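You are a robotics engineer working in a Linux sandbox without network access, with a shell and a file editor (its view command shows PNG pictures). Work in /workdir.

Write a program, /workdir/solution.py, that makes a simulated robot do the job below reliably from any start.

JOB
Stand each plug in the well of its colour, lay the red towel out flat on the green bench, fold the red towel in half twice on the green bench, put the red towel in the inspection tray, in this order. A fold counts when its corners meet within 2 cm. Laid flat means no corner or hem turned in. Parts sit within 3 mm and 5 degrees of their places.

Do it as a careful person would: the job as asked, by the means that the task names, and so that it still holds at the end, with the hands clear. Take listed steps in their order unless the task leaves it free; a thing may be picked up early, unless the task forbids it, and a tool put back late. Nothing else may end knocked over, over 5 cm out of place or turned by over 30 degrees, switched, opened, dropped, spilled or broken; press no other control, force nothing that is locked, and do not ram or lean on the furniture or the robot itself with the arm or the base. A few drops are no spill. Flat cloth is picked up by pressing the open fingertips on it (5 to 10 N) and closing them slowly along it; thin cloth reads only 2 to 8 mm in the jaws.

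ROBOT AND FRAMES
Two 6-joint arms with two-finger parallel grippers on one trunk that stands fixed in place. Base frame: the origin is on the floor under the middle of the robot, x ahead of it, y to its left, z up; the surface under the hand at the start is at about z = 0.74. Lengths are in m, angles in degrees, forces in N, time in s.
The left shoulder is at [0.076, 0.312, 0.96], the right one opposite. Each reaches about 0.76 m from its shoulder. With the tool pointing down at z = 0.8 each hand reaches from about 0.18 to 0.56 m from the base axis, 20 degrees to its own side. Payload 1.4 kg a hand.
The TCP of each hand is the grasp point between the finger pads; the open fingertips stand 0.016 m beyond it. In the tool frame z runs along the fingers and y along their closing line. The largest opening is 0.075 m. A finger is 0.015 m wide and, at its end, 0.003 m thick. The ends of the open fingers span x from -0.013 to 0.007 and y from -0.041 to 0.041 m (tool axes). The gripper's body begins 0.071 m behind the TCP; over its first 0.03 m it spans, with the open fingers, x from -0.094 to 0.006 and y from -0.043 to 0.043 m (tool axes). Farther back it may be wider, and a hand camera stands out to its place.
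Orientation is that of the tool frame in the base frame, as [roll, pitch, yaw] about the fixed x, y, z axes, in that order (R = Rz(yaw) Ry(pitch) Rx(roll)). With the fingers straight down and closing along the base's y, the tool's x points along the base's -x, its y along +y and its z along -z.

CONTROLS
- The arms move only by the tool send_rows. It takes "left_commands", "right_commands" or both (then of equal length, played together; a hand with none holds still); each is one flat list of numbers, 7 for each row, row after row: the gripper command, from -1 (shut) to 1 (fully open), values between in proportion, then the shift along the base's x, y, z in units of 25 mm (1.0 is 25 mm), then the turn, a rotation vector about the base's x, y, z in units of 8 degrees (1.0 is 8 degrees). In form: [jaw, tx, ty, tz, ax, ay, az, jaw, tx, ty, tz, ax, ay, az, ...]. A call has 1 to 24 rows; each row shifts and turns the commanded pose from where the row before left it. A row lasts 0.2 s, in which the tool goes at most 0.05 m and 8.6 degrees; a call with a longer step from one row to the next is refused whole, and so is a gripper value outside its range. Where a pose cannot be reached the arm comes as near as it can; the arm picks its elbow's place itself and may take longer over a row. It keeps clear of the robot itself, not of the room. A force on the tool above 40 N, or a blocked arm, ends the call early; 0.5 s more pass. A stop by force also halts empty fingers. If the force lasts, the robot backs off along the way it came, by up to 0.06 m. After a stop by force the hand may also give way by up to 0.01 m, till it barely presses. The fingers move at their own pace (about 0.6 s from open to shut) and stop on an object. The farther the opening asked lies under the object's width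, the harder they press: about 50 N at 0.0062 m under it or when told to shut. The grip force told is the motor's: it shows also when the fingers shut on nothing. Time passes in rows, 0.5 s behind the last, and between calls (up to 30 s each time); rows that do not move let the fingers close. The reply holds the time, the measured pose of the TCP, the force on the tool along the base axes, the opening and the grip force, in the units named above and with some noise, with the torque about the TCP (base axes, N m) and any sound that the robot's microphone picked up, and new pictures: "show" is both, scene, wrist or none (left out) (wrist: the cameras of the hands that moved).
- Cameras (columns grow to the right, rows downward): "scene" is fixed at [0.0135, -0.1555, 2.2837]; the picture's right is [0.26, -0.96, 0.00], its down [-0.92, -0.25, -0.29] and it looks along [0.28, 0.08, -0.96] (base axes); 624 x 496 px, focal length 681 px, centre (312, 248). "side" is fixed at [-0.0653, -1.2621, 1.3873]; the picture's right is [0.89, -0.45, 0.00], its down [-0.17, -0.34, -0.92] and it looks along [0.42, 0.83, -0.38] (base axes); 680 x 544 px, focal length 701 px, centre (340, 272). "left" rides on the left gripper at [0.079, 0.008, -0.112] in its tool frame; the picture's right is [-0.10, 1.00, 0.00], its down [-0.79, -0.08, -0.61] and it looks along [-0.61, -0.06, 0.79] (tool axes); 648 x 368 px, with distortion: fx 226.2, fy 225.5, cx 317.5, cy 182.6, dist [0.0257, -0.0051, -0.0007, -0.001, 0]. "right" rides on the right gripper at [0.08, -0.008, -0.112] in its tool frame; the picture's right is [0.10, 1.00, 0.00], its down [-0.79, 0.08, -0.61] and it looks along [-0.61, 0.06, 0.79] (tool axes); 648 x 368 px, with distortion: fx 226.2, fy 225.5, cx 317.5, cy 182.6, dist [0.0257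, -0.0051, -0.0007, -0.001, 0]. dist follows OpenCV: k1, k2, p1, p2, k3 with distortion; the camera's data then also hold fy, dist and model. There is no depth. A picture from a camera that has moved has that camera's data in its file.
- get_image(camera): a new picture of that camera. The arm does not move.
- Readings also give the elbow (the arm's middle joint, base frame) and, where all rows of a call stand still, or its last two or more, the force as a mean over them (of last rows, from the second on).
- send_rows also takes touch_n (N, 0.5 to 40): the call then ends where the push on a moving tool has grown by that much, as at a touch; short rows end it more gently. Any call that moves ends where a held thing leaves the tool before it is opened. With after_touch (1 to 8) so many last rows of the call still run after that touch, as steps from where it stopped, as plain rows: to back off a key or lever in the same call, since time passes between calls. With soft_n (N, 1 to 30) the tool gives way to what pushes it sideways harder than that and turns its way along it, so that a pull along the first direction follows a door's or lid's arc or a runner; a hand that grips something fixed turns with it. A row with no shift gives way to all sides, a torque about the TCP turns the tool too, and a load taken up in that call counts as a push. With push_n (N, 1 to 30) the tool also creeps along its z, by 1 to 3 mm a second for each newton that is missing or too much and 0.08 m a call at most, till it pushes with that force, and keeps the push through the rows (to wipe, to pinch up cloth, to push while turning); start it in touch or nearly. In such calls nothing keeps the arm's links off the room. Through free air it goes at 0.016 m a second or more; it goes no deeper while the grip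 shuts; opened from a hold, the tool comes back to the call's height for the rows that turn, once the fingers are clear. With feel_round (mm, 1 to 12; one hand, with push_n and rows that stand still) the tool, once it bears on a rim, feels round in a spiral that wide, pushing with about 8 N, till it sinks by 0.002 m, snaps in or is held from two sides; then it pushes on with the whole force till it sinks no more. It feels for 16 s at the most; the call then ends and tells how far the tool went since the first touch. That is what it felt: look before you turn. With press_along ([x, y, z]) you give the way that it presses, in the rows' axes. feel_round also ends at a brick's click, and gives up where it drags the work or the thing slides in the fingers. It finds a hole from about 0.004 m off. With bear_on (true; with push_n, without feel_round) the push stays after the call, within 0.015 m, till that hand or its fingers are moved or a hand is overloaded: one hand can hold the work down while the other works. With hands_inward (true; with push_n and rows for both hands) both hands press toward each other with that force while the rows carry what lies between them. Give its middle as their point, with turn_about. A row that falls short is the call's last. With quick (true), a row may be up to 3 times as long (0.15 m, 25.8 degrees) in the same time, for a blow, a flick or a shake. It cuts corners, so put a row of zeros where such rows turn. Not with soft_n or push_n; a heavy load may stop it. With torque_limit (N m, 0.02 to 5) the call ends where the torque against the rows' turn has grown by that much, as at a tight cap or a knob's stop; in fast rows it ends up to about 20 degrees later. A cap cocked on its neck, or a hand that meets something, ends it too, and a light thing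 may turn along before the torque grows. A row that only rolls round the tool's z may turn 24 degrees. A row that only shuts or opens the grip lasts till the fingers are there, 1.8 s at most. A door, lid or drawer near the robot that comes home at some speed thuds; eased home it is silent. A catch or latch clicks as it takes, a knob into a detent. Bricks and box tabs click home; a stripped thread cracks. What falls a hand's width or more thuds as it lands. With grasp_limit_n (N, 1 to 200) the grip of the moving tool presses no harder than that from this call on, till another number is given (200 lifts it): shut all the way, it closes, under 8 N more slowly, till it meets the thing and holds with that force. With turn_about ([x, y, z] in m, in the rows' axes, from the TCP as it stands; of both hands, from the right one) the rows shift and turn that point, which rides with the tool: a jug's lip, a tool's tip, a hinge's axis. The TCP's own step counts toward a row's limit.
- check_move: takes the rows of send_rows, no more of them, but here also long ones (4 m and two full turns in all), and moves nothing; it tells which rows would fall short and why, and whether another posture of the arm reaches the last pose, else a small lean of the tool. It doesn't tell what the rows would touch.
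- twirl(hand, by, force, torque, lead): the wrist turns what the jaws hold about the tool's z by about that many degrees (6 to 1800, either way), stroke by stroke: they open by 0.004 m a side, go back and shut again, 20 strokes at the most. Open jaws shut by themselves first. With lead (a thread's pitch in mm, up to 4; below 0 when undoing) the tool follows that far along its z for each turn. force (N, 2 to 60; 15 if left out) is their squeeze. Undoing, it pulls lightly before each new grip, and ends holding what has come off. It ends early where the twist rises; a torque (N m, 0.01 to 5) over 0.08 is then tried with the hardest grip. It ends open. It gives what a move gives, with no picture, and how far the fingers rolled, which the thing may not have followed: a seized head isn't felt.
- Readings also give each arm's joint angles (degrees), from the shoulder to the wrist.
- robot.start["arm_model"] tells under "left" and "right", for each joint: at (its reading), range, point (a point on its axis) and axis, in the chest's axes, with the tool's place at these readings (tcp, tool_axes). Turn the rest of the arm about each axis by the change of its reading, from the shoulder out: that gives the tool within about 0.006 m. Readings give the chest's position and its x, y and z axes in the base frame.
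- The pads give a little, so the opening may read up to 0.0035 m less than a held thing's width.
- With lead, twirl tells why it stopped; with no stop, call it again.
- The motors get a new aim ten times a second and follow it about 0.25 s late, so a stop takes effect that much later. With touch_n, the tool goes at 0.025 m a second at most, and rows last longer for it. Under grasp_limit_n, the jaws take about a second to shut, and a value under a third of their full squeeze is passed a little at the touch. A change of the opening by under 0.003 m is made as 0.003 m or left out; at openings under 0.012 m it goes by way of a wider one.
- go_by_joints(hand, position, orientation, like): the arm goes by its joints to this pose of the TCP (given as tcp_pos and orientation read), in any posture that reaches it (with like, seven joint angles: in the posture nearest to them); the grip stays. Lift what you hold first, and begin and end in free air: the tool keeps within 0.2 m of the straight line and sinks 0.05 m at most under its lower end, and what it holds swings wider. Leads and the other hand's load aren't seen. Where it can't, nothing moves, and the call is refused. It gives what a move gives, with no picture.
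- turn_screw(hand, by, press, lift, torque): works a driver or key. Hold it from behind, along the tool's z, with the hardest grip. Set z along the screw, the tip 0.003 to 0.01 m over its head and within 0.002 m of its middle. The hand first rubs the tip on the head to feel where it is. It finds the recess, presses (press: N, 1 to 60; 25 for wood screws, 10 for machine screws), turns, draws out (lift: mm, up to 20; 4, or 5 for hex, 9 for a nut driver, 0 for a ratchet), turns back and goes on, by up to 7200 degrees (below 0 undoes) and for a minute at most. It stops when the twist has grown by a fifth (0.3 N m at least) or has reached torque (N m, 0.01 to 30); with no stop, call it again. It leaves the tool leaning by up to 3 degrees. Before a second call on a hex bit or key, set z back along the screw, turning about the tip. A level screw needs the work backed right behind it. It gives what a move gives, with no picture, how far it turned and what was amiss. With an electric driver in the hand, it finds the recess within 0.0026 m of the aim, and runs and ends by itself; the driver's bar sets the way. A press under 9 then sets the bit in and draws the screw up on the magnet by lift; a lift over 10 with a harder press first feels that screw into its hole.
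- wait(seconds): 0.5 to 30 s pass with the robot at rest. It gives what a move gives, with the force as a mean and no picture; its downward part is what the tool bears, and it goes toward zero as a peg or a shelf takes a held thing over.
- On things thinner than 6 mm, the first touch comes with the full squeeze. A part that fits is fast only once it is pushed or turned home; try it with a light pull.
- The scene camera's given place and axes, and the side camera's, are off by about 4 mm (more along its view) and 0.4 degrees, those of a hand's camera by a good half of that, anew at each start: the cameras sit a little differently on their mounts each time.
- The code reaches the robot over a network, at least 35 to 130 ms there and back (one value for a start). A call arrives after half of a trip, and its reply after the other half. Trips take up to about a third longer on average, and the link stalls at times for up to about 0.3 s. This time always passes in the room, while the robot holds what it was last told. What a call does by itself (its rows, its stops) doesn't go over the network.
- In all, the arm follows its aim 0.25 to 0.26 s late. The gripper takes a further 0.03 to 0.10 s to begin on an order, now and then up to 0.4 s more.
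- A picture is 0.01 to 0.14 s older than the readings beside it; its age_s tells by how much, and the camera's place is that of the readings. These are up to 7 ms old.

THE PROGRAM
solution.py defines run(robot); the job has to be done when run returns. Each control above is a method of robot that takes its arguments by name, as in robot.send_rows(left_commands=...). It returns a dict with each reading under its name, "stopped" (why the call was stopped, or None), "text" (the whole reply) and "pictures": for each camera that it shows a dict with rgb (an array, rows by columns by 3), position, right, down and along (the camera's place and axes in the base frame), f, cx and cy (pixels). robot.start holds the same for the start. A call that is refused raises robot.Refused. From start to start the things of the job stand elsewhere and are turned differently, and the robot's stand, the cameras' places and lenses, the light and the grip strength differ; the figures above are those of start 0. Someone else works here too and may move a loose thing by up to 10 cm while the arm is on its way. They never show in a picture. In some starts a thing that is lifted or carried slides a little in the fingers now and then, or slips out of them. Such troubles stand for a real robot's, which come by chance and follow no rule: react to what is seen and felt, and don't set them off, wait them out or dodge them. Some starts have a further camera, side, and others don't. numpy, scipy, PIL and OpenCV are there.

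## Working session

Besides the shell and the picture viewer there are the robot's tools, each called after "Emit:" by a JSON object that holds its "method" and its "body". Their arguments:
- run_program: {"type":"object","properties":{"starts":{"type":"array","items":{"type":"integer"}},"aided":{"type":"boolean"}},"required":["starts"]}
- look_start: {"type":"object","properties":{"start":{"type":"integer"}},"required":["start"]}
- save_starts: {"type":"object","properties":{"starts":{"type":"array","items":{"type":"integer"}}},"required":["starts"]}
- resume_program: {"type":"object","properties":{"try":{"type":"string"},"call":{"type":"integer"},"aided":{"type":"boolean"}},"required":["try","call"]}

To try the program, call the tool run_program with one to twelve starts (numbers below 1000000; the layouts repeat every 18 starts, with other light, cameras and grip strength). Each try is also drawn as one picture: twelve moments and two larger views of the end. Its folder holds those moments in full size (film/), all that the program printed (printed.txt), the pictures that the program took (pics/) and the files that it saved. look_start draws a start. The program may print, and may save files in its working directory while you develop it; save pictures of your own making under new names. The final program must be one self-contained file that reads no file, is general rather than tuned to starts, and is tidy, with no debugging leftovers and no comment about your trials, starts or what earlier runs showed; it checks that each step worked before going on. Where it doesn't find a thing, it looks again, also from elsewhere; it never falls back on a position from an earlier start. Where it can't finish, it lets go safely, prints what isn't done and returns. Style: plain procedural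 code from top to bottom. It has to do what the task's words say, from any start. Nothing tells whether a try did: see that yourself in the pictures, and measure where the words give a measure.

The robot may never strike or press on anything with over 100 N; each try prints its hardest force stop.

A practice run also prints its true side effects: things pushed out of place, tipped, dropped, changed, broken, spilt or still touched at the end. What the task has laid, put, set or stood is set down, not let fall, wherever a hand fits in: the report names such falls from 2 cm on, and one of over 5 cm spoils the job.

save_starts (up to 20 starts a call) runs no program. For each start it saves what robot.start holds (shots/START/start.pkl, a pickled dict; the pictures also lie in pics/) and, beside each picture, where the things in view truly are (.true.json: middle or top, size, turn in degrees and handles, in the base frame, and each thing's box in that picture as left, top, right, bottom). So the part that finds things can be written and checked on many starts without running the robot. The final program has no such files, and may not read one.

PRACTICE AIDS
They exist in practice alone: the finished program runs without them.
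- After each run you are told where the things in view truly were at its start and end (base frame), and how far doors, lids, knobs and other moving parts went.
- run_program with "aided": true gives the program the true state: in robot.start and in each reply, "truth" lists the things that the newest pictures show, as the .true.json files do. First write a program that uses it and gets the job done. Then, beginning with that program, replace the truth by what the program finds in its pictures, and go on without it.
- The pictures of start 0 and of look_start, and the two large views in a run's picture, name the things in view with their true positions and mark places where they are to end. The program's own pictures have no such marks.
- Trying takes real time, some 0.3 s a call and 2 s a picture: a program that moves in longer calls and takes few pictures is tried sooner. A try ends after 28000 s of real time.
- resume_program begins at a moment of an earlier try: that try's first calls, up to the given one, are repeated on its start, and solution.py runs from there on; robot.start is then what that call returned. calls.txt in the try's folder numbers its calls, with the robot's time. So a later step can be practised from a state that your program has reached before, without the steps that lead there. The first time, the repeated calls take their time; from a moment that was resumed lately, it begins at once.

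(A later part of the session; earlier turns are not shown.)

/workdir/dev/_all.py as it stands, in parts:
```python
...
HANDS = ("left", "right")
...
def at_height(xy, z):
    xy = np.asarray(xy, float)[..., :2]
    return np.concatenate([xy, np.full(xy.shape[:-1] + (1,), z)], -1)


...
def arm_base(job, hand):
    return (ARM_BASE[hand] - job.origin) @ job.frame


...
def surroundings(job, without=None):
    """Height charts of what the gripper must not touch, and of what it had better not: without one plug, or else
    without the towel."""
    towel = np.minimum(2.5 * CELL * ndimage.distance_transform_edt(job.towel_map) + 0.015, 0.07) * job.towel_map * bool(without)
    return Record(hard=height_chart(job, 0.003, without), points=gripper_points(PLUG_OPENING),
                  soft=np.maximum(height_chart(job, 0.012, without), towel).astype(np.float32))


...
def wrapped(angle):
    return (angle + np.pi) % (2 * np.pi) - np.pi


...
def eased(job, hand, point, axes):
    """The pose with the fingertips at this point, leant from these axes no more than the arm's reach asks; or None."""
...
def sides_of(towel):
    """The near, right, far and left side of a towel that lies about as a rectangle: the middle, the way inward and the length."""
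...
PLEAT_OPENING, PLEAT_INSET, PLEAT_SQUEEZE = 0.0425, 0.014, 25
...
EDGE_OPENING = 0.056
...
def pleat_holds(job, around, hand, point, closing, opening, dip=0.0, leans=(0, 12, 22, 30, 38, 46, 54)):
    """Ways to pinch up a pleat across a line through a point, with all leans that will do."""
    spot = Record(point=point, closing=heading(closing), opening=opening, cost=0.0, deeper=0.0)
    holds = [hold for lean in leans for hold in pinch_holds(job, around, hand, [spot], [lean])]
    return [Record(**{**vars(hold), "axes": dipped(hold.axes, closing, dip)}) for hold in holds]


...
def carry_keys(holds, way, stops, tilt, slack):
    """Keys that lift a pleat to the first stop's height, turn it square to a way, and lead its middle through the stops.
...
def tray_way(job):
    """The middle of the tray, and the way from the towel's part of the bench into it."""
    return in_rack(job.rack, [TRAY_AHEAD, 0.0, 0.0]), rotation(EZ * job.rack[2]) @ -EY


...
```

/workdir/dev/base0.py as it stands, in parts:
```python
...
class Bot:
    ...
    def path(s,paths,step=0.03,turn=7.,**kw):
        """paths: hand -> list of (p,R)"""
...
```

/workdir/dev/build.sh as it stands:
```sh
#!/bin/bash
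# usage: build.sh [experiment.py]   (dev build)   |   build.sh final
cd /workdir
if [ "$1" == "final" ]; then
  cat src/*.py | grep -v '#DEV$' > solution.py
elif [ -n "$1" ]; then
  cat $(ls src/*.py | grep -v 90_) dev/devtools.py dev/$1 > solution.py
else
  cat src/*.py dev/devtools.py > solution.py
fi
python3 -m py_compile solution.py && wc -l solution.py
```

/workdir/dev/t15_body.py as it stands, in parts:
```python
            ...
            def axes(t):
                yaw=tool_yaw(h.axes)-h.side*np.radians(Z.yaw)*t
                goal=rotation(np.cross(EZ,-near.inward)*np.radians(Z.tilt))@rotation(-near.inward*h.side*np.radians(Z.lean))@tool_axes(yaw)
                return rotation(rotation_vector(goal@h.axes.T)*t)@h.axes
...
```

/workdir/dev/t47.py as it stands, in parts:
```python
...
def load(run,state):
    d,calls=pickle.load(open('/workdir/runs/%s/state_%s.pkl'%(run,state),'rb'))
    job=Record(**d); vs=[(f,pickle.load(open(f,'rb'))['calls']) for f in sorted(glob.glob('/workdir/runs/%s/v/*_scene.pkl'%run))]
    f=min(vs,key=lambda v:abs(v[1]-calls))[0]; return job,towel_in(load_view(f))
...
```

View /workdir/dev/a.png

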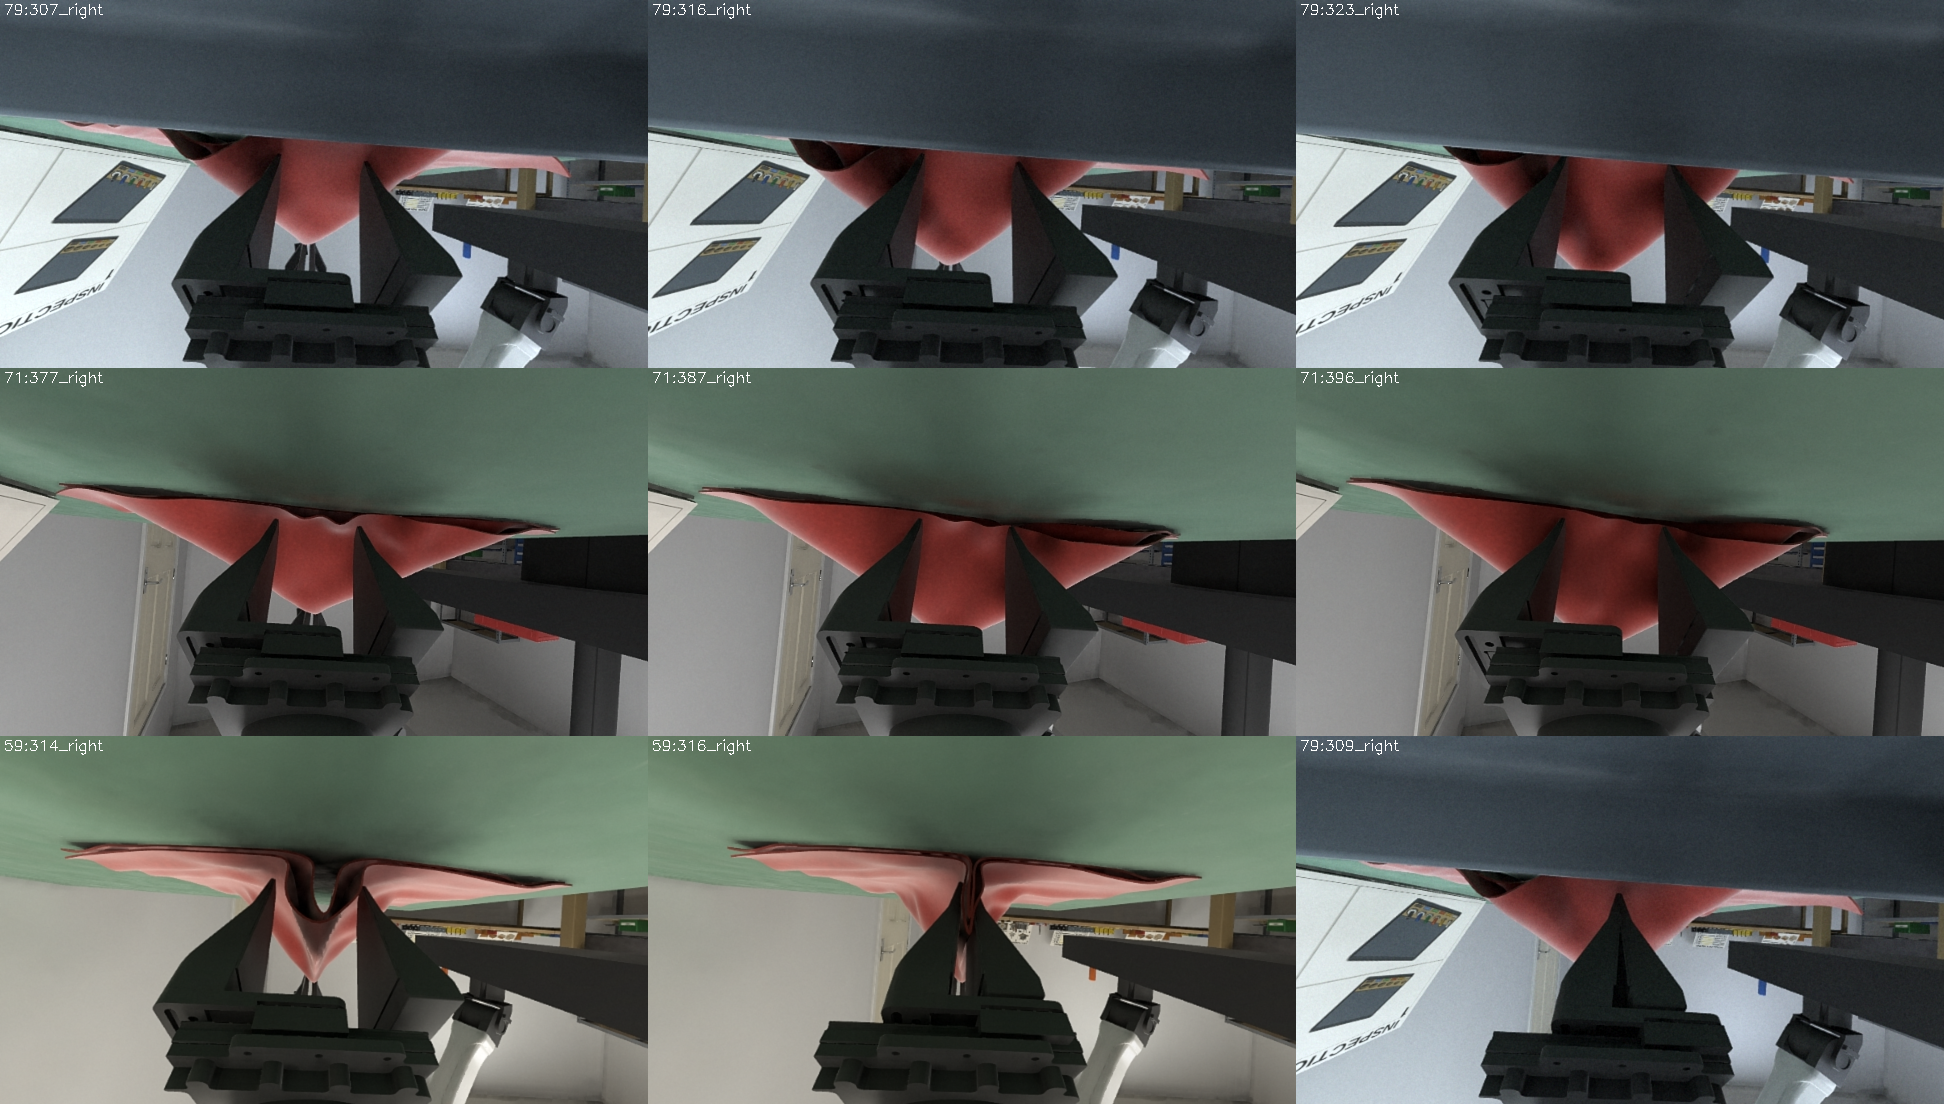

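```bash
cd /workdir; cat dev/t47.py | head -30; cat dev/v1.py | head -60; cat src/00_head.py | sed -n 1,80p
```

```text
import sys; sys.path.insert(0,'/workdir/dev')
from lib import *
import time
def load(run,state):
    d,calls=pickle.load(open('/workdir/runs/%s/state_%s.pkl'%(run,state),'rb'))
    job=Record(**d); vs=[(f,pickle.load(open(f,'rb'))['calls']) for f in sorted(glob.glob('/workdir/runs/%s/v/*_scene.pkl'%run))]
    f=min(vs,key=lambda v:abs(v[1]-calls))[0]; return job,towel_in(load_view(f))
if __name__=='__main__':
  for run,st in (('064_start27','s407'),('064_start35','s362'),('064_start32','s328'),('064_start24',None)):
    if not st: continue
    job,towel=load(run,st); t=time.time(); p=plan_overhang(job,towel); print(run,p and p.cost,time.time()-t, has_shape(towel,0))
    for x in (-0.19,-0.1):
        pts={h:np.array([x,towel_home(job)[1]+s*0.116,0]) for h,s in zip(HANDS,(1,-1))}
        p=plan_slide(job,pts,(pts['left']+pts['right'])/2,[(towel_home(job)+0.131*EX,0.0)]); print('  pull',p and p.cost)
  job,towel=load('058_start5','f4')
  for v in ({},dict(opening=0.054, inset=0.016, along=True, short=0.018, high=0.09)):
    vars(PLEATS[2]).update(v); p=plan_tray(job,towel); print(p and (p.cost,[(h.point,np.degrees(h.yaw),np.degrees(np.arccos(-h.axes[2,2]))) for h in p.holds]))
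import sys; sys.path.insert(0,'/workdir/dev')
from lib import *
import time, lib
def rect(middle, sx, sy, yaw=0.0):
    P = map_points(); L = (at_height(P,0.0) - at_height(middle,0.0)) @ rotation(EZ*yaw)
    covered = (np.abs(L[...,0])<sx/2)&(np.abs(L[...,1])<sy/2)
    points = at_height(map_place(np.argwhere(covered)), 0.0)
    border = cv2.findContours(covered.astype(np.uint8), cv2.RETR_EXTERNAL, cv2.CHAIN_APPROX_NONE)[0][0][:, 0, ::-1]
    return Record(covered=covered, points=points, outline=at_height(map_place(border), 0.0), middle=points.mean(0), area=len(points) * CELL ** 2)
def jobs():
    seen={}
    for f in sorted(glob.glob('/workdir/runs/*/state_cal.pkl')):
        seen[int(f.split('start')[1].split('/')[0])%18]=f
    for L in sorted(seen):
        d,_=pickle.load(open(seen[L],'rb')); job=Record(**{'free_side':np.zeros(3),**d})
        job.towel_map=np.zeros(map_points().shape[:2],bool); job.seated=set(COLOURS); job.plugs={c: Record(foot=well_place(job.rack, c) + WELL_FLOOR * EZ, up=EZ) for c in COLOURS}
        yield L,job
lean=lambda a: round(np.degrees(np.arccos(min(1,-a[2,2]))))
def last_tip(plan,hand): p,a=plan.paths[hand][-1]; return p+TIP*a[:,2]
if __name__=='__main__':
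  want=[int(a) for a in sys.argv[1:]]
  for L,job in jobs():
    if want and L not in want: continue
    t=time.time(); out=['L%d'%L]
    home=towel_home(job); p=plan_fold(job,rect(home,.352,.352),0)
    if not p: print(out,'no fold 1'); continue
    e=(last_tip(p,'left')+last_tip(p,'right'))/2
    half=rect(e+0.07*EX,.176,.354); p=plan_half_turn(job,half)
    if not p: print(out,'no half turn'); continue
    m=(last_tip(p,'left')+last_tip(p,'right'))/2; yaw=heading(last_tip(p,'left')-last_tip(p,'right')); out+=['turn %.1f'%p.cost,m[:2].round(3),round(np.degrees(yaw))]
    p=plan_fold(job,rect(m,.354,.176,yaw+0.04),1)
    if not p: print(out,'no fold 2'); continue
    e=(last_tip(p,'left')+last_tip(p,'right'))/2; out+=['fold %.1f'%p.cost,[lean(h.axes) for h in p.holds],lean(p.holds[1].clamp[1]),e[:2].round(3)]
    p=plan_quarter_turn(job,rect(e+0.065*EX,.178,.174))
    if not p: print(out,'no quarter turn'); continue
    hand=next(iter(p.paths)); m=last_tip(p,hand); out+=['q %.1f'%p.cost,hand,lean(p.paths[hand][0][1]),lean(p.paths[hand][-1][1]),m[:2].round(3)]
    p=plan_tray(job,rect(m,.174,.178,-0.05))
    if not p: print(out,'no tray'); continue
    out+=['tray %.1f'%p.cost,p.holds[0].hand,lean(p.holds[0].axes),round(np.degrees(wrapped(p.holds[0].yaw)))]
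    print(*out,'%.0fs'%(time.time()-t),flush=True)
"""Stand six plugs in their wells, then flatten a towel, fold it twice and lay it in the tray.

All places are kept in the bench frame: origin in the middle of the bench top, x away from
the robot, y to its left, z up. Lengths are in m.
"""
import itertools
from types import SimpleNamespace as Record

import cv2
import numpy as np
from scipy import ndimage
from scipy.optimize import least_squares

EX, EY, EZ = np.eye(3)
HANDS = ("left", "right")

# The things of the job.
BENCH_Z = 0.74
BENCH_HALF = np.array([0.3497, 0.4593])
BENCH_BEVEL = 0.0012
RACK_TOP = 0.024
RACK_HALF = np.array([0.0385, 0.1203])
WELLS_MIDDLE = np.array([0.0078, 0.0019, 0.0])
WELL_PITCH = 0.040
WELL_FLOOR = 0.008
TRAY_FLOOR = 0.004
TRAY_AHEAD = 0.161
TRAY_HALF = 0.119
COLOURS = ("white", "yellow", "orange", "green", "blue", "black")
FOOT_RADIUS = {colour: 0.009 + 0.0015 * i for i, colour in enumerate(COLOURS)}
FOOT_TOP = 0.020
PLUG_TOP = 0.056
PLUG_ROW = ([-0.012, -0.112, 0.0], [0.012, 0.112, WELL_FLOOR + PLUG_TOP])
HANDLE_RADIUS = 0.0072
LYING_HEIGHT = 0.0095
LYING_TILT = dict(zip(COLOURS, np.radians([93, 96, 97, 100, 100, 94])))
TOWEL_SIDE = 0.352

# The robot.
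ARM_BASE = {"left": np.array([0.06, 0.3, 0.96]), "right": np.array([0.06, -0.3, 0.96])}
SHOULDER_OUT, UPPER_ARM, FOREARM, WRIST = 0.02, 0.264, 0.2523, 0.074
FOREARM_BEND = np.radians(13.76)
TCP_FROM_WRIST = np.array([0.044, 0.0, 0.1665])
JOINT_RANGE = np.radians([[-148, 148], [-88, 118], [22, 175], [-88, 88], [-88, 88], [-118, 118]])
SLAB = ([-0.10, -0.43, 0.797], [0.16, 0.43, 0.86])
POST = ([-0.14, -0.05, 0.0], [-0.02, 0.05, 2.0])
FULL_OPEN = 0.075
TIP = 0.016

# Handling the plugs.
GRIP_HEIGHT = 0.045
PLUG_OPENING = 0.030
CARRY_RISE = 0.09
RELAY_COST = 3.0
HOLDS = list(itertools.product(HANDS, (0, 12, 24, 36, 46, 54, 60, -15, -30, -42, -48)))
TOUCH = 12.0

# Handling the towel.
CLOTH_LEAST = 0.0007
LONGEST_HANG = 0.47
LIGHT_PUSH, FIRM_PUSH = 4.0, 8.0
FULL_SQUEEZE = 200
SLIDE_OPENING = 0.070
CORNER_MISSING = 0.011
SPAN_SHORT = 0.022
FOLD_ALLOWANCES = (1.0, 1.0, 1.0, 1.0, 1.25, 1.5, 2.0, 3.0)
FOLD_OVERSIZE = {1: 0.016, 2: 0.008}
FOLD_MISSING = {1: 0.0165, 2: 0.0125}

# The map of the bench: x down the rows, y along the columns.
CELL = 0.002
MAP_HALF = BENCH_HALF + 0.10


class Trouble(Exception):
    """A step of the job could not be done."""


class Slipped(Exception):
    """A hand has lost what it held."""
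```

```bash
cd /workdir; cat src/74_spread.py; grep -n "def pose_cost" -A28 src/*.py | cut -d- -f3- | head -60
```

```text
# ---------------------------------------------------------------- spreading the towel

def between_arms(job):
    return (arm_base(job, "left") + arm_base(job, "right")) / 2


def lay_lane(job, span):
    """The far and the near end of the free way along which a towel of this width is laid out."""
    y = np.clip(between_arms(job)[1], job.rack[1] + TRAY_HALF + 0.055 + span / 2, BENCH_HALF[1] - 0.04 - span / 2)
    xs = np.arange(-BENCH_HALF[0] + 0.035, 0.08, 0.005)
    lines = np.stack(np.meshgrid(xs, y + np.linspace(-0.5, 0.5, 5) * span, 0.07, indexing="ij"), -1).reshape(len(xs), -1, 3)
    gaps = fixed_distance(job, lines).min(1)
    return np.array([xs[gaps > 0.03][-1], y, 0.0]), np.array([xs[gaps > 0.048][0], y, 0.0])


def lay_stops(job, span, margin):
    """The way of the middle between two hands that hang the towel up and lay it out toward the robot, up to a margin
    from the lane's end. Held by a hem it is as deep as it is wide; held across, the wider it is the less deep."""
    depth = min(TOWEL_SIDE - 0.008, 0.12 / span)
    far, near = lay_lane(job, span)
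    near[0] += margin
    far[0] = min(far[0], near[0] + max(depth + 0.06, 0.32))
    down = max(near[0] + 0.03, far[0] - 0.06 - 1.2 * depth)
    return np.array([[x, near[1], z] for x, z in ((far[0], depth + 0.04), (far[0], depth + 0.008), (far[0] - 0.05, depth - 0.022),
                                                 (down, 0.045), (near[0], 0.022), (near[0], 0.006))])


def hang_keys(job, plan):
    """Keys that lift the towel from two holds and bring it to the start of its way, stretched all along."""
    left, right = (hold.point for hold in plan.holds)
    span, line = length((left - right)[:2]), heading(left - right)
    turn, start, end = wrapped(np.pi / 2 - line), (left + right) / 2, lay_stops(job, span, plan.margin)[0]
    keys = {}
    for hold, side in zip(plan.holds, (0.5, -0.5)):
        keys[hold.hand] = [(at_height(hold.point, 0.04), hold.axes)]
        for share in np.linspace(0, 1, 2 + int(abs(turn) / 0.25)):
            middle = at_height(start + share * (end - start), np.interp(share, [0, 0.5], [0.12, end[2]]))
            keys[hold.hand].append(upright(job, hold.hand, middle + side * span * direction(line + share * turn),
                                           plan.yaws[hold.hand] - (1 - share) * turn))
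    return keys


def lay_keys(job, plan, span):
    return {hand: [upright(job, hand, middle + side * span * EY, plan.yaws[hand]) for middle in lay_stops(job, span, plan.margin)[1:]]
            for hand, side in zip(HANDS, (0.5, -0.5))}


def draw_taut(job):
    """Move the hands apart until the cloth between them pulls. Returns the span at which it is just straight."""
    for step in range(24):
        line, span = unit(tip(job, "left") - tip(job, "right")), length(tip(job, "left") - tip(job, "right"))
        pulls = [-side * np.array(job.reply[hand + "_force"]) @ job.frame @ line for hand, side in zip(HANDS, (1, -1))]
        if step and min(pulls) > 4:
            note("  taut", step, span, np.array(pulls))  #DEV
            return span - 0.004
        if span > 0.53 or not send(job, {hand: [[-1, *job.frame @ line * side * 0.1, 0, 0, 0]] * 2 + [[-1, 0, 0, 0, 0, 0, 0]] * 2
                                         for hand, side in zip(HANDS, (1, -1))}):
            break
    raise Trouble("the towel does not pull between the hands")


def lay_out(job, plan):
    """Lift the towel by the two holds of a plan and lay it out. The hands keep hold."""
    lead(job, hang_keys(job, plan), speed=0.12, rest=1)
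    keys = lay_keys(job, plan, draw_taut(job))
    side_shot(job); towel_truth(job, "hanging")  #DEV
    lead(job, keys, speed=0.10, rest=1)
    side_shot(job); towel_truth(job, "laid"); note("  tips", tip(job, "left"), tip(job, "right"))  #DEV


def plan_lay(job, choices, inside=None):
    """The best pair of holds (from a list of left and right ones) to lay the towel out by, and the yaws that they
    then take; or None. The corners of a hem are turned to face the side on which a point inside the towel lies.
    Held otherwise, the towel may fall toward the robot, so it is kept away from the edge of the bench."""
    plans, middle = [], lay_lane(job, 0.3)[1] + 0.15 * EX
    for holds in choices:
        line, span = heading(holds[0].point - holds[1].point), length(holds[0].point - holds[1].point)
        turn, yaws, cost = wrapped(np.pi / 2 - line), {}, 0.0
        for hold, side in zip(holds, (0.5, -0.5)):
            yaws[hold.hand] = hold.yaw + turn
            if inside is not None:
                across = line + np.pi / 2 * np.sign(wrapped(heading(inside - hold.point) - line))
                yaws[hold.hand] += 0.8 * wrapped(across - hold.closing)
            possible = tool_yaw(upright(job, hold.hand, middle + side * span * EY, yaws[hold.hand])[1])
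            cost += hold.cost + 4 * abs(wrapped(possible - yaws[hold.hand]))
        plans.append(Record(cost=cost + turn ** 2, holds=holds, yaws=yaws, span=span, margin=0.085 * (inside is None)))
    for plan in sorted(plans, key=lambda plan: plan.cost)[:12]:
        starts = {hold.hand: (ground_place(hold.point, hold.axes), hold.axes) for hold in plan.holds}
        hang, lay = hang_keys(job, plan), lay_keys(job, plan, plan.span)
        if tip_paths(job, {hand: hang[hand] + lay[hand] for hand in HANDS}, starts):
            return plan
    return None


def plan_hem(job, towel, hem):
    around = surroundings(job)
    return plan_lay(job, [holds for ends in (hem.ends, hem.ends[::-1]) for holds in itertools.product(
        *(corner_holds(job, around, hand, end)[:4] for hand, end in zip(HANDS, ends)))], towel.middle)


def take_and_lay(job, plan):
    if all(take_corner(job, hold) for hold in plan.holds):
        lay_out(job, plan)


def plan_beside(job, kept, corner, inside=None):
    """Plan to lay the towel out by a hold that one hand keeps and by a corner for the other hand."""
    axes = pose(job, kept.hand)[1]
    now = Record(hand=kept.hand, point=tip(job, kept.hand), axes=axes, yaw=tool_yaw(axes), cost=0.0,
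                 closing=kept.closing + tool_yaw(axes) - kept.yaw)
    holds = corner_holds(job, surroundings(job), other_hand(kept.hand), corner)[:6]
    return plan_lay(job, [(now, hold) if kept.hand == "left" else (hold, now) for hold in holds], inside)


def drag_keys(job, hand, hanging):
    """Keys to hang the towel up from one hand and draw it out along the bench toward that hand's side."""
    start, way = (job.rack[1] + 0.21, 1) if hand == "left" else (min(arm_base(job, "left")[1], 0.38), -1)
    travel = min(hanging, start - job.rack[1] - 0.15) if hand == "right" else hanging
    stops = ((0.0, hanging + 0.05), (0.0, hanging), (travel - 0.07, hanging - travel + 0.08), (travel + 0.02, hanging - travel + 0.05))
    return [upright(job, hand, np.array([-0.16, start + way * gone, height])) for gone, height in stops]


def plan_drag(job, towel):
    """The best hold to hang the towel up from one hand, or None. A folded towel is taken where its free corners lie."""
    around, holds = surroundings(job), []
    for hand in HANDS:
        keys = drag_keys(job, hand, LONGEST_HANG)
        if all(eased(job, hand, *key) for key in keys):
            effort = 5 * length(keys[0][0] - arm_base(job, hand)) + 20 * keys[-1][0][2]
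            holds += [Record(**{**vars(hold), "cost": hold.cost + 1.5 * corner.angle + effort + 12 * corner.inward @ job.free_side})
                      for corner in outline_corners(towel) for hold in corner_holds(job, around, hand, corner)[:1]]
    return min(holds, key=lambda hold: hold.cost, default=None)


def drag_out(job, hold):
    """Draw the towel out from one hand: its trailing end is then a corner. Returns a plan to take that too, or None."""
    hanging, plan = LONGEST_HANG, None
    for _ in range(2):
        keys, here = drag_keys(job, hold.hand, hanging), tip(job, hold.hand)
        lead(job, {hold.hand: [(here + 0.10 * EZ, pose(job, hold.hand)[1]), upright(job, hold.hand, at_height(here, hanging - 0.05)), keys[0]]}, rest=4)
        lead(job, {hold.hand: keys[1:]}, speed=0.12, rest=1)
        towel = towel_in(scene_view(job))
        towel_truth(job, "dragged")  #DEV
        if towel is None:
            return None
        end = outermost(towel, unit(at_height(keys[0][0] - keys[-1][0], 0.0)))
        plan, hanging = plan_beside(job, hold, end), length(end.tip - tip(job, hold.hand))
        note("  end", end.tip, hanging, plan and plan.cost)  #DEV
        if hanging > LONGEST_HANG - 0.05 or (plan and plan.cost < 6):
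            break
    return plan


def lay_by_ends(job, towel, top_first):
    """From any hold, find two corners next to each other and lay the towel out by them. The end that trails from
    one hand is a corner; what trails from that one and the first hold is a corner next to it."""
    hold = plan_drag(job, towel)
    if hold is None:
        raise Trouble("no edge of the towel can be reached")
    first, second = HANDS.index(hold.hand), HANDS.index(other_hand(hold.hand))
    park(job, HANDS[second], away=True)
    plan = take_corner(job, hold, top_first) and drag_out(job, hold)
    if not (plan and take_corner(job, plan.holds[second])):
        return
    lay_out(job, plan)
    let_go(job, [hold.hand])
    park(job, hold.hand, lay_lane(job, 0.4)[1] + np.array([[x, y, 0] for x in (0.18, 0.28, 0.38) for y in (-0.12, 0, 0.12)]))
    towel = towel_in(scene_view(job))
    plan = towel and plan_beside(job, plan.holds[second], outermost(towel, EX), towel.middle)
    if plan and take_corner(job, plan.holds[first], top_first=True):
        lay_out(job, plan)


def move_towel_aside(job):
    """Lift the towel off whatever it may hide, and set it down elsewhere."""
    towel = towel_in(look_at_bench(job))
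    hold = towel and plan_drag(job, towel)
    if not hold:
        return
    spots = [np.array([x, y, 0.0]) for x in (-0.22, -0.08) for y in np.arange(-0.02, 0.37, 0.04)]
    ways = [[upright(job, hold.hand, at_height(spot, height)) for height in (LONGEST_HANG, 0.25, 0.05)]
            for spot in sorted(spots, key=lambda spot: -min(length(spot - towel.middle), 0.3))]
    keys = next((way for way in ways if all(eased(job, hold.hand, *key) for key in way)), None)
    park(job, other_hand(hold.hand), away=True)
    try:
        if keys and take_corner(job, hold):
            lead(job, {hold.hand: [(at_height(hold.point, 0.12), hold.axes),
                                   upright(job, hold.hand, at_height(towel.middle, LONGEST_HANG))] + keys}, speed=0.12)
    except Slipped:
        pass
    let_go(job)
src/60_plugs.py:39:def pose_cost(job, around, hand, place, axes):
    """How awkward it is to come straight down to this pose; infinite if it cannot be done."""
    low, high = (motor_joints(job, hand, place + rise * EZ, axes) for rise in (0.0, CARRY_RISE))
    spare = min(slack(low), slack(high))
    if spare < 2:
        return np.inf
    gap = min(room(job, hand, low, PLUG_OPENING), room(job, hand, high, PLUG_OPENING))
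    points = place + around.points @ axes.T
    if gap < 0.004 or np.min(points[:, 2] - map_value(around.hard, points)) < 0.001:
        return np.inf
    brushed = np.maximum(map_value(around.soft, points) - points[:, 2], 0)
    return (3 * ramp(spare, 15, 2) + 3 * ramp(gap, 0.03, 0.004) + 12 * np.sqrt(brushed.sum())
            + abs(low[4]) + 0.3 * abs(low[5]))


def grip_place(colour, foot, up, axes):
    """Where the TCP goes to hold a plug by its handle: a little way onto the pads, with the fingertips off the ground."""
    place = foot + GRIP_HEIGHT * up - 0.002 * unit(np.cross(axes[:, 1], up)) * np.sign(axes[:, 2] @ up - 1e-6)
    lowest = min(place[2] + axes[2] @ [x, 0, TIP] for x in (-0.010, 0.006))
    return place + max(foot[2] - FOOT_RADIUS[colour] * length(up[:2]) + 0.003 - lowest, 0) * EZ


def ways_to_hold(job, around, colour, foot, up, choices, yaws=range(0, 360, 15)):
    """For each choice of hand and of lean from the plug's axis, the best way to hold a plug in this pose."""
    tilt, holds = rotation(unit(np.cross(EZ, up)) * np.arccos(min(up[2], 1))), {}
    for (hand, lean), yaw in itertools.product(choices, yaws):
        axes = tilt @ tool_axes(heading(up) + np.radians(yaw), np.radians(lean))
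        if abs(axes[2, 1]) < 0.2 and axes[2, 2] < 0:
            cost = pose_cost(job, around, hand, grip_place(colour, foot, up, axes), axes) + (np.arccos(min(-axes[2, 2], 1)) / 0.5) ** 2
```

```bash
cd /workdir; dev/build.sh >/dev/null; cat > dev/m2.py <<'E'
import sys; sys.path.insert(0,'/workdir/dev')
from t47 import *
job,towel=load('118_start59','draw_into_tray')
side,(middle,way)=sides_of(towel)[1],tray_way(job)
print(side.tip,side.inward,middle,way,arm_base(job,'right'))
around=surroundings(job); point=side.tip+PLEAT_INSET*side.inward
for hand in HANDS:
    hs=pleat_holds(job,around,hand,point,side.inward,EDGE_OPENING,0.08); print(hand,[(round(h.cost,1),round(np.degrees(np.arccos(-h.axes[2,2]))),round(np.degrees(wrapped(h.yaw)))) for h in hs])
end = middle + ((towel.middle - side.tip) @ side.inward - 0.026) * way
stops = [at_height(end - back * way, z) for back, z in ((0.22, 0.08), (0.10, 0.08), (0.03, 0.045), (0.0, 0.028), (0.0, 0.018))]
for h in hs[:6]:
    keys=carry_keys([h],way,stops,np.radians(30),0.0)['right']; print([eased(job,'right',*k) is not None for k in keys])
print(job.plugs.keys(), [k for k in vars(job)])
E
python3 dev/m2.py; grep -n "def surroundings" -A26 src/*.py | cut -d- -f3-; cat runs/118_start59/printed.txt | tail -12
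```

```text
[-0.106 -0.095  0.   ] [ 0.041  0.999 -0.   ] [-0.102 -0.288  0.   ] [ 0. -1.  0.] [-0.542 -0.121  0.22 ]
left []
right [(np.float64(0.0), 5, -2), (np.float64(0.5), 13, -2), (np.float64(1.5), 22, -2), (np.float64(2.9), 30, -2), (np.float64(4.6), 38, -2), (np.float64(6.7), 46, -2)]
[True, True, True, True, True, True, False]
[True, True, True, True, True, False, False]
[True, True, True, True, True, False, False]
[True, True, True, True, True, False, False]
[True, True, True, True, True, True, False]
[True, True, True, True, True, True, False]
dict_keys(['white', 'yellow', 'orange', 'green', 'blue', 'black']) ['origin', 'frame', 'scene', 'rack', 'leaflet', 'plugs', 'seated', 'confirmed', 'tries', 'misses', 'towel_map', 'free_side', 'arms']
src/60_plugs.py:31:def surroundings(job, without=None):
    """Height charts of what the gripper must not touch, and of what it had better not: without one plug, or else
    without the towel."""
    towel = np.minimum(2.5 * CELL * ndimage.distance_transform_edt(job.towel_map) + 0.015, 0.07) * job.towel_map * bool(without)
    return Record(hard=height_chart(job, 0.003, without), points=gripper_points(PLUG_OPENING),
                  soft=np.maximum(height_chart(job, 0.012, without), towel).astype(np.float32))


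def pose_cost(job, around, hand, place, axes):
    """How awkward it is to come straight down to this pose; infinite if it cannot be done."""
    low, high = (motor_joints(job, hand, place + rise * EZ, axes) for rise in (0.0, CARRY_RISE))
    spare = min(slack(low), slack(high))
    if spare < 2:
        return np.inf
    gap = min(room(job, hand, low, PLUG_OPENING), room(job, hand, high, PLUG_OPENING))
    points = place + around.points @ axes.T
    if gap < 0.004 or np.min(points[:, 2] - map_value(around.hard, points)) < 0.001:
        return np.inf
    brushed = np.maximum(map_value(around.soft, points) - points[:, 2], 0)
    return (3 * ramp(spare, 15, 2) + 3 * ramp(gap, 0.03, 0.004) + 12 * np.sqrt(brushed.sum())
            + abs(low[4]) + 0.3 * abs(low[5]))


def grip_place(colour, foot, up, axes):
    """Where the TCP goes to hold a plug by its handle: a little way onto the pads, with the fingertips off the ground."""
    place = foot + GRIP_HEIGHT * up - 0.002 * unit(np.cross(axes[:, 1], up)) * np.sign(axes[:, 2] @ up - 1e-6)
    lowest = min(place[2] + axes[2] @ [x, 0, TIP] for x in (-0.010, 0.006))
    flatten(job)
    ~~~~~~~^^^^^
  File "solution.py", line 2286, in flatten
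    lay_by_ends(job, towel, top_first=job.free_side.any() or drags % 3 == 0)
    ~~~~~~~~~~~^^^^^^^^^^^^^^^^^^^^^^^^^^^^^^^^^^^^^^^^^^^^^^^^^^^^^^^^^^^^^
  File "solution.py", line 2083, in lay_by_ends
    plan = take_corner(job, hold, top_first) and drag_out(job, hold)
           ~~~~~~~~~~~^^^^^^^^^^^^^^^^^^^^^^
  File "solution.py", line 1651, in take_corner
    tries = [(0.019, 0.030, 0.0)] * top_first + [(farther, 0.030 + farther / 2, 0.04) for farther in (0.0, 0.003, 0.008, 0.015)]
            ~~~~~~~~~~~~~~~~~~~~~~^~~~~~~~~~~
TypeError: can't multiply sequence by non-int of type 'numpy.bool'
```

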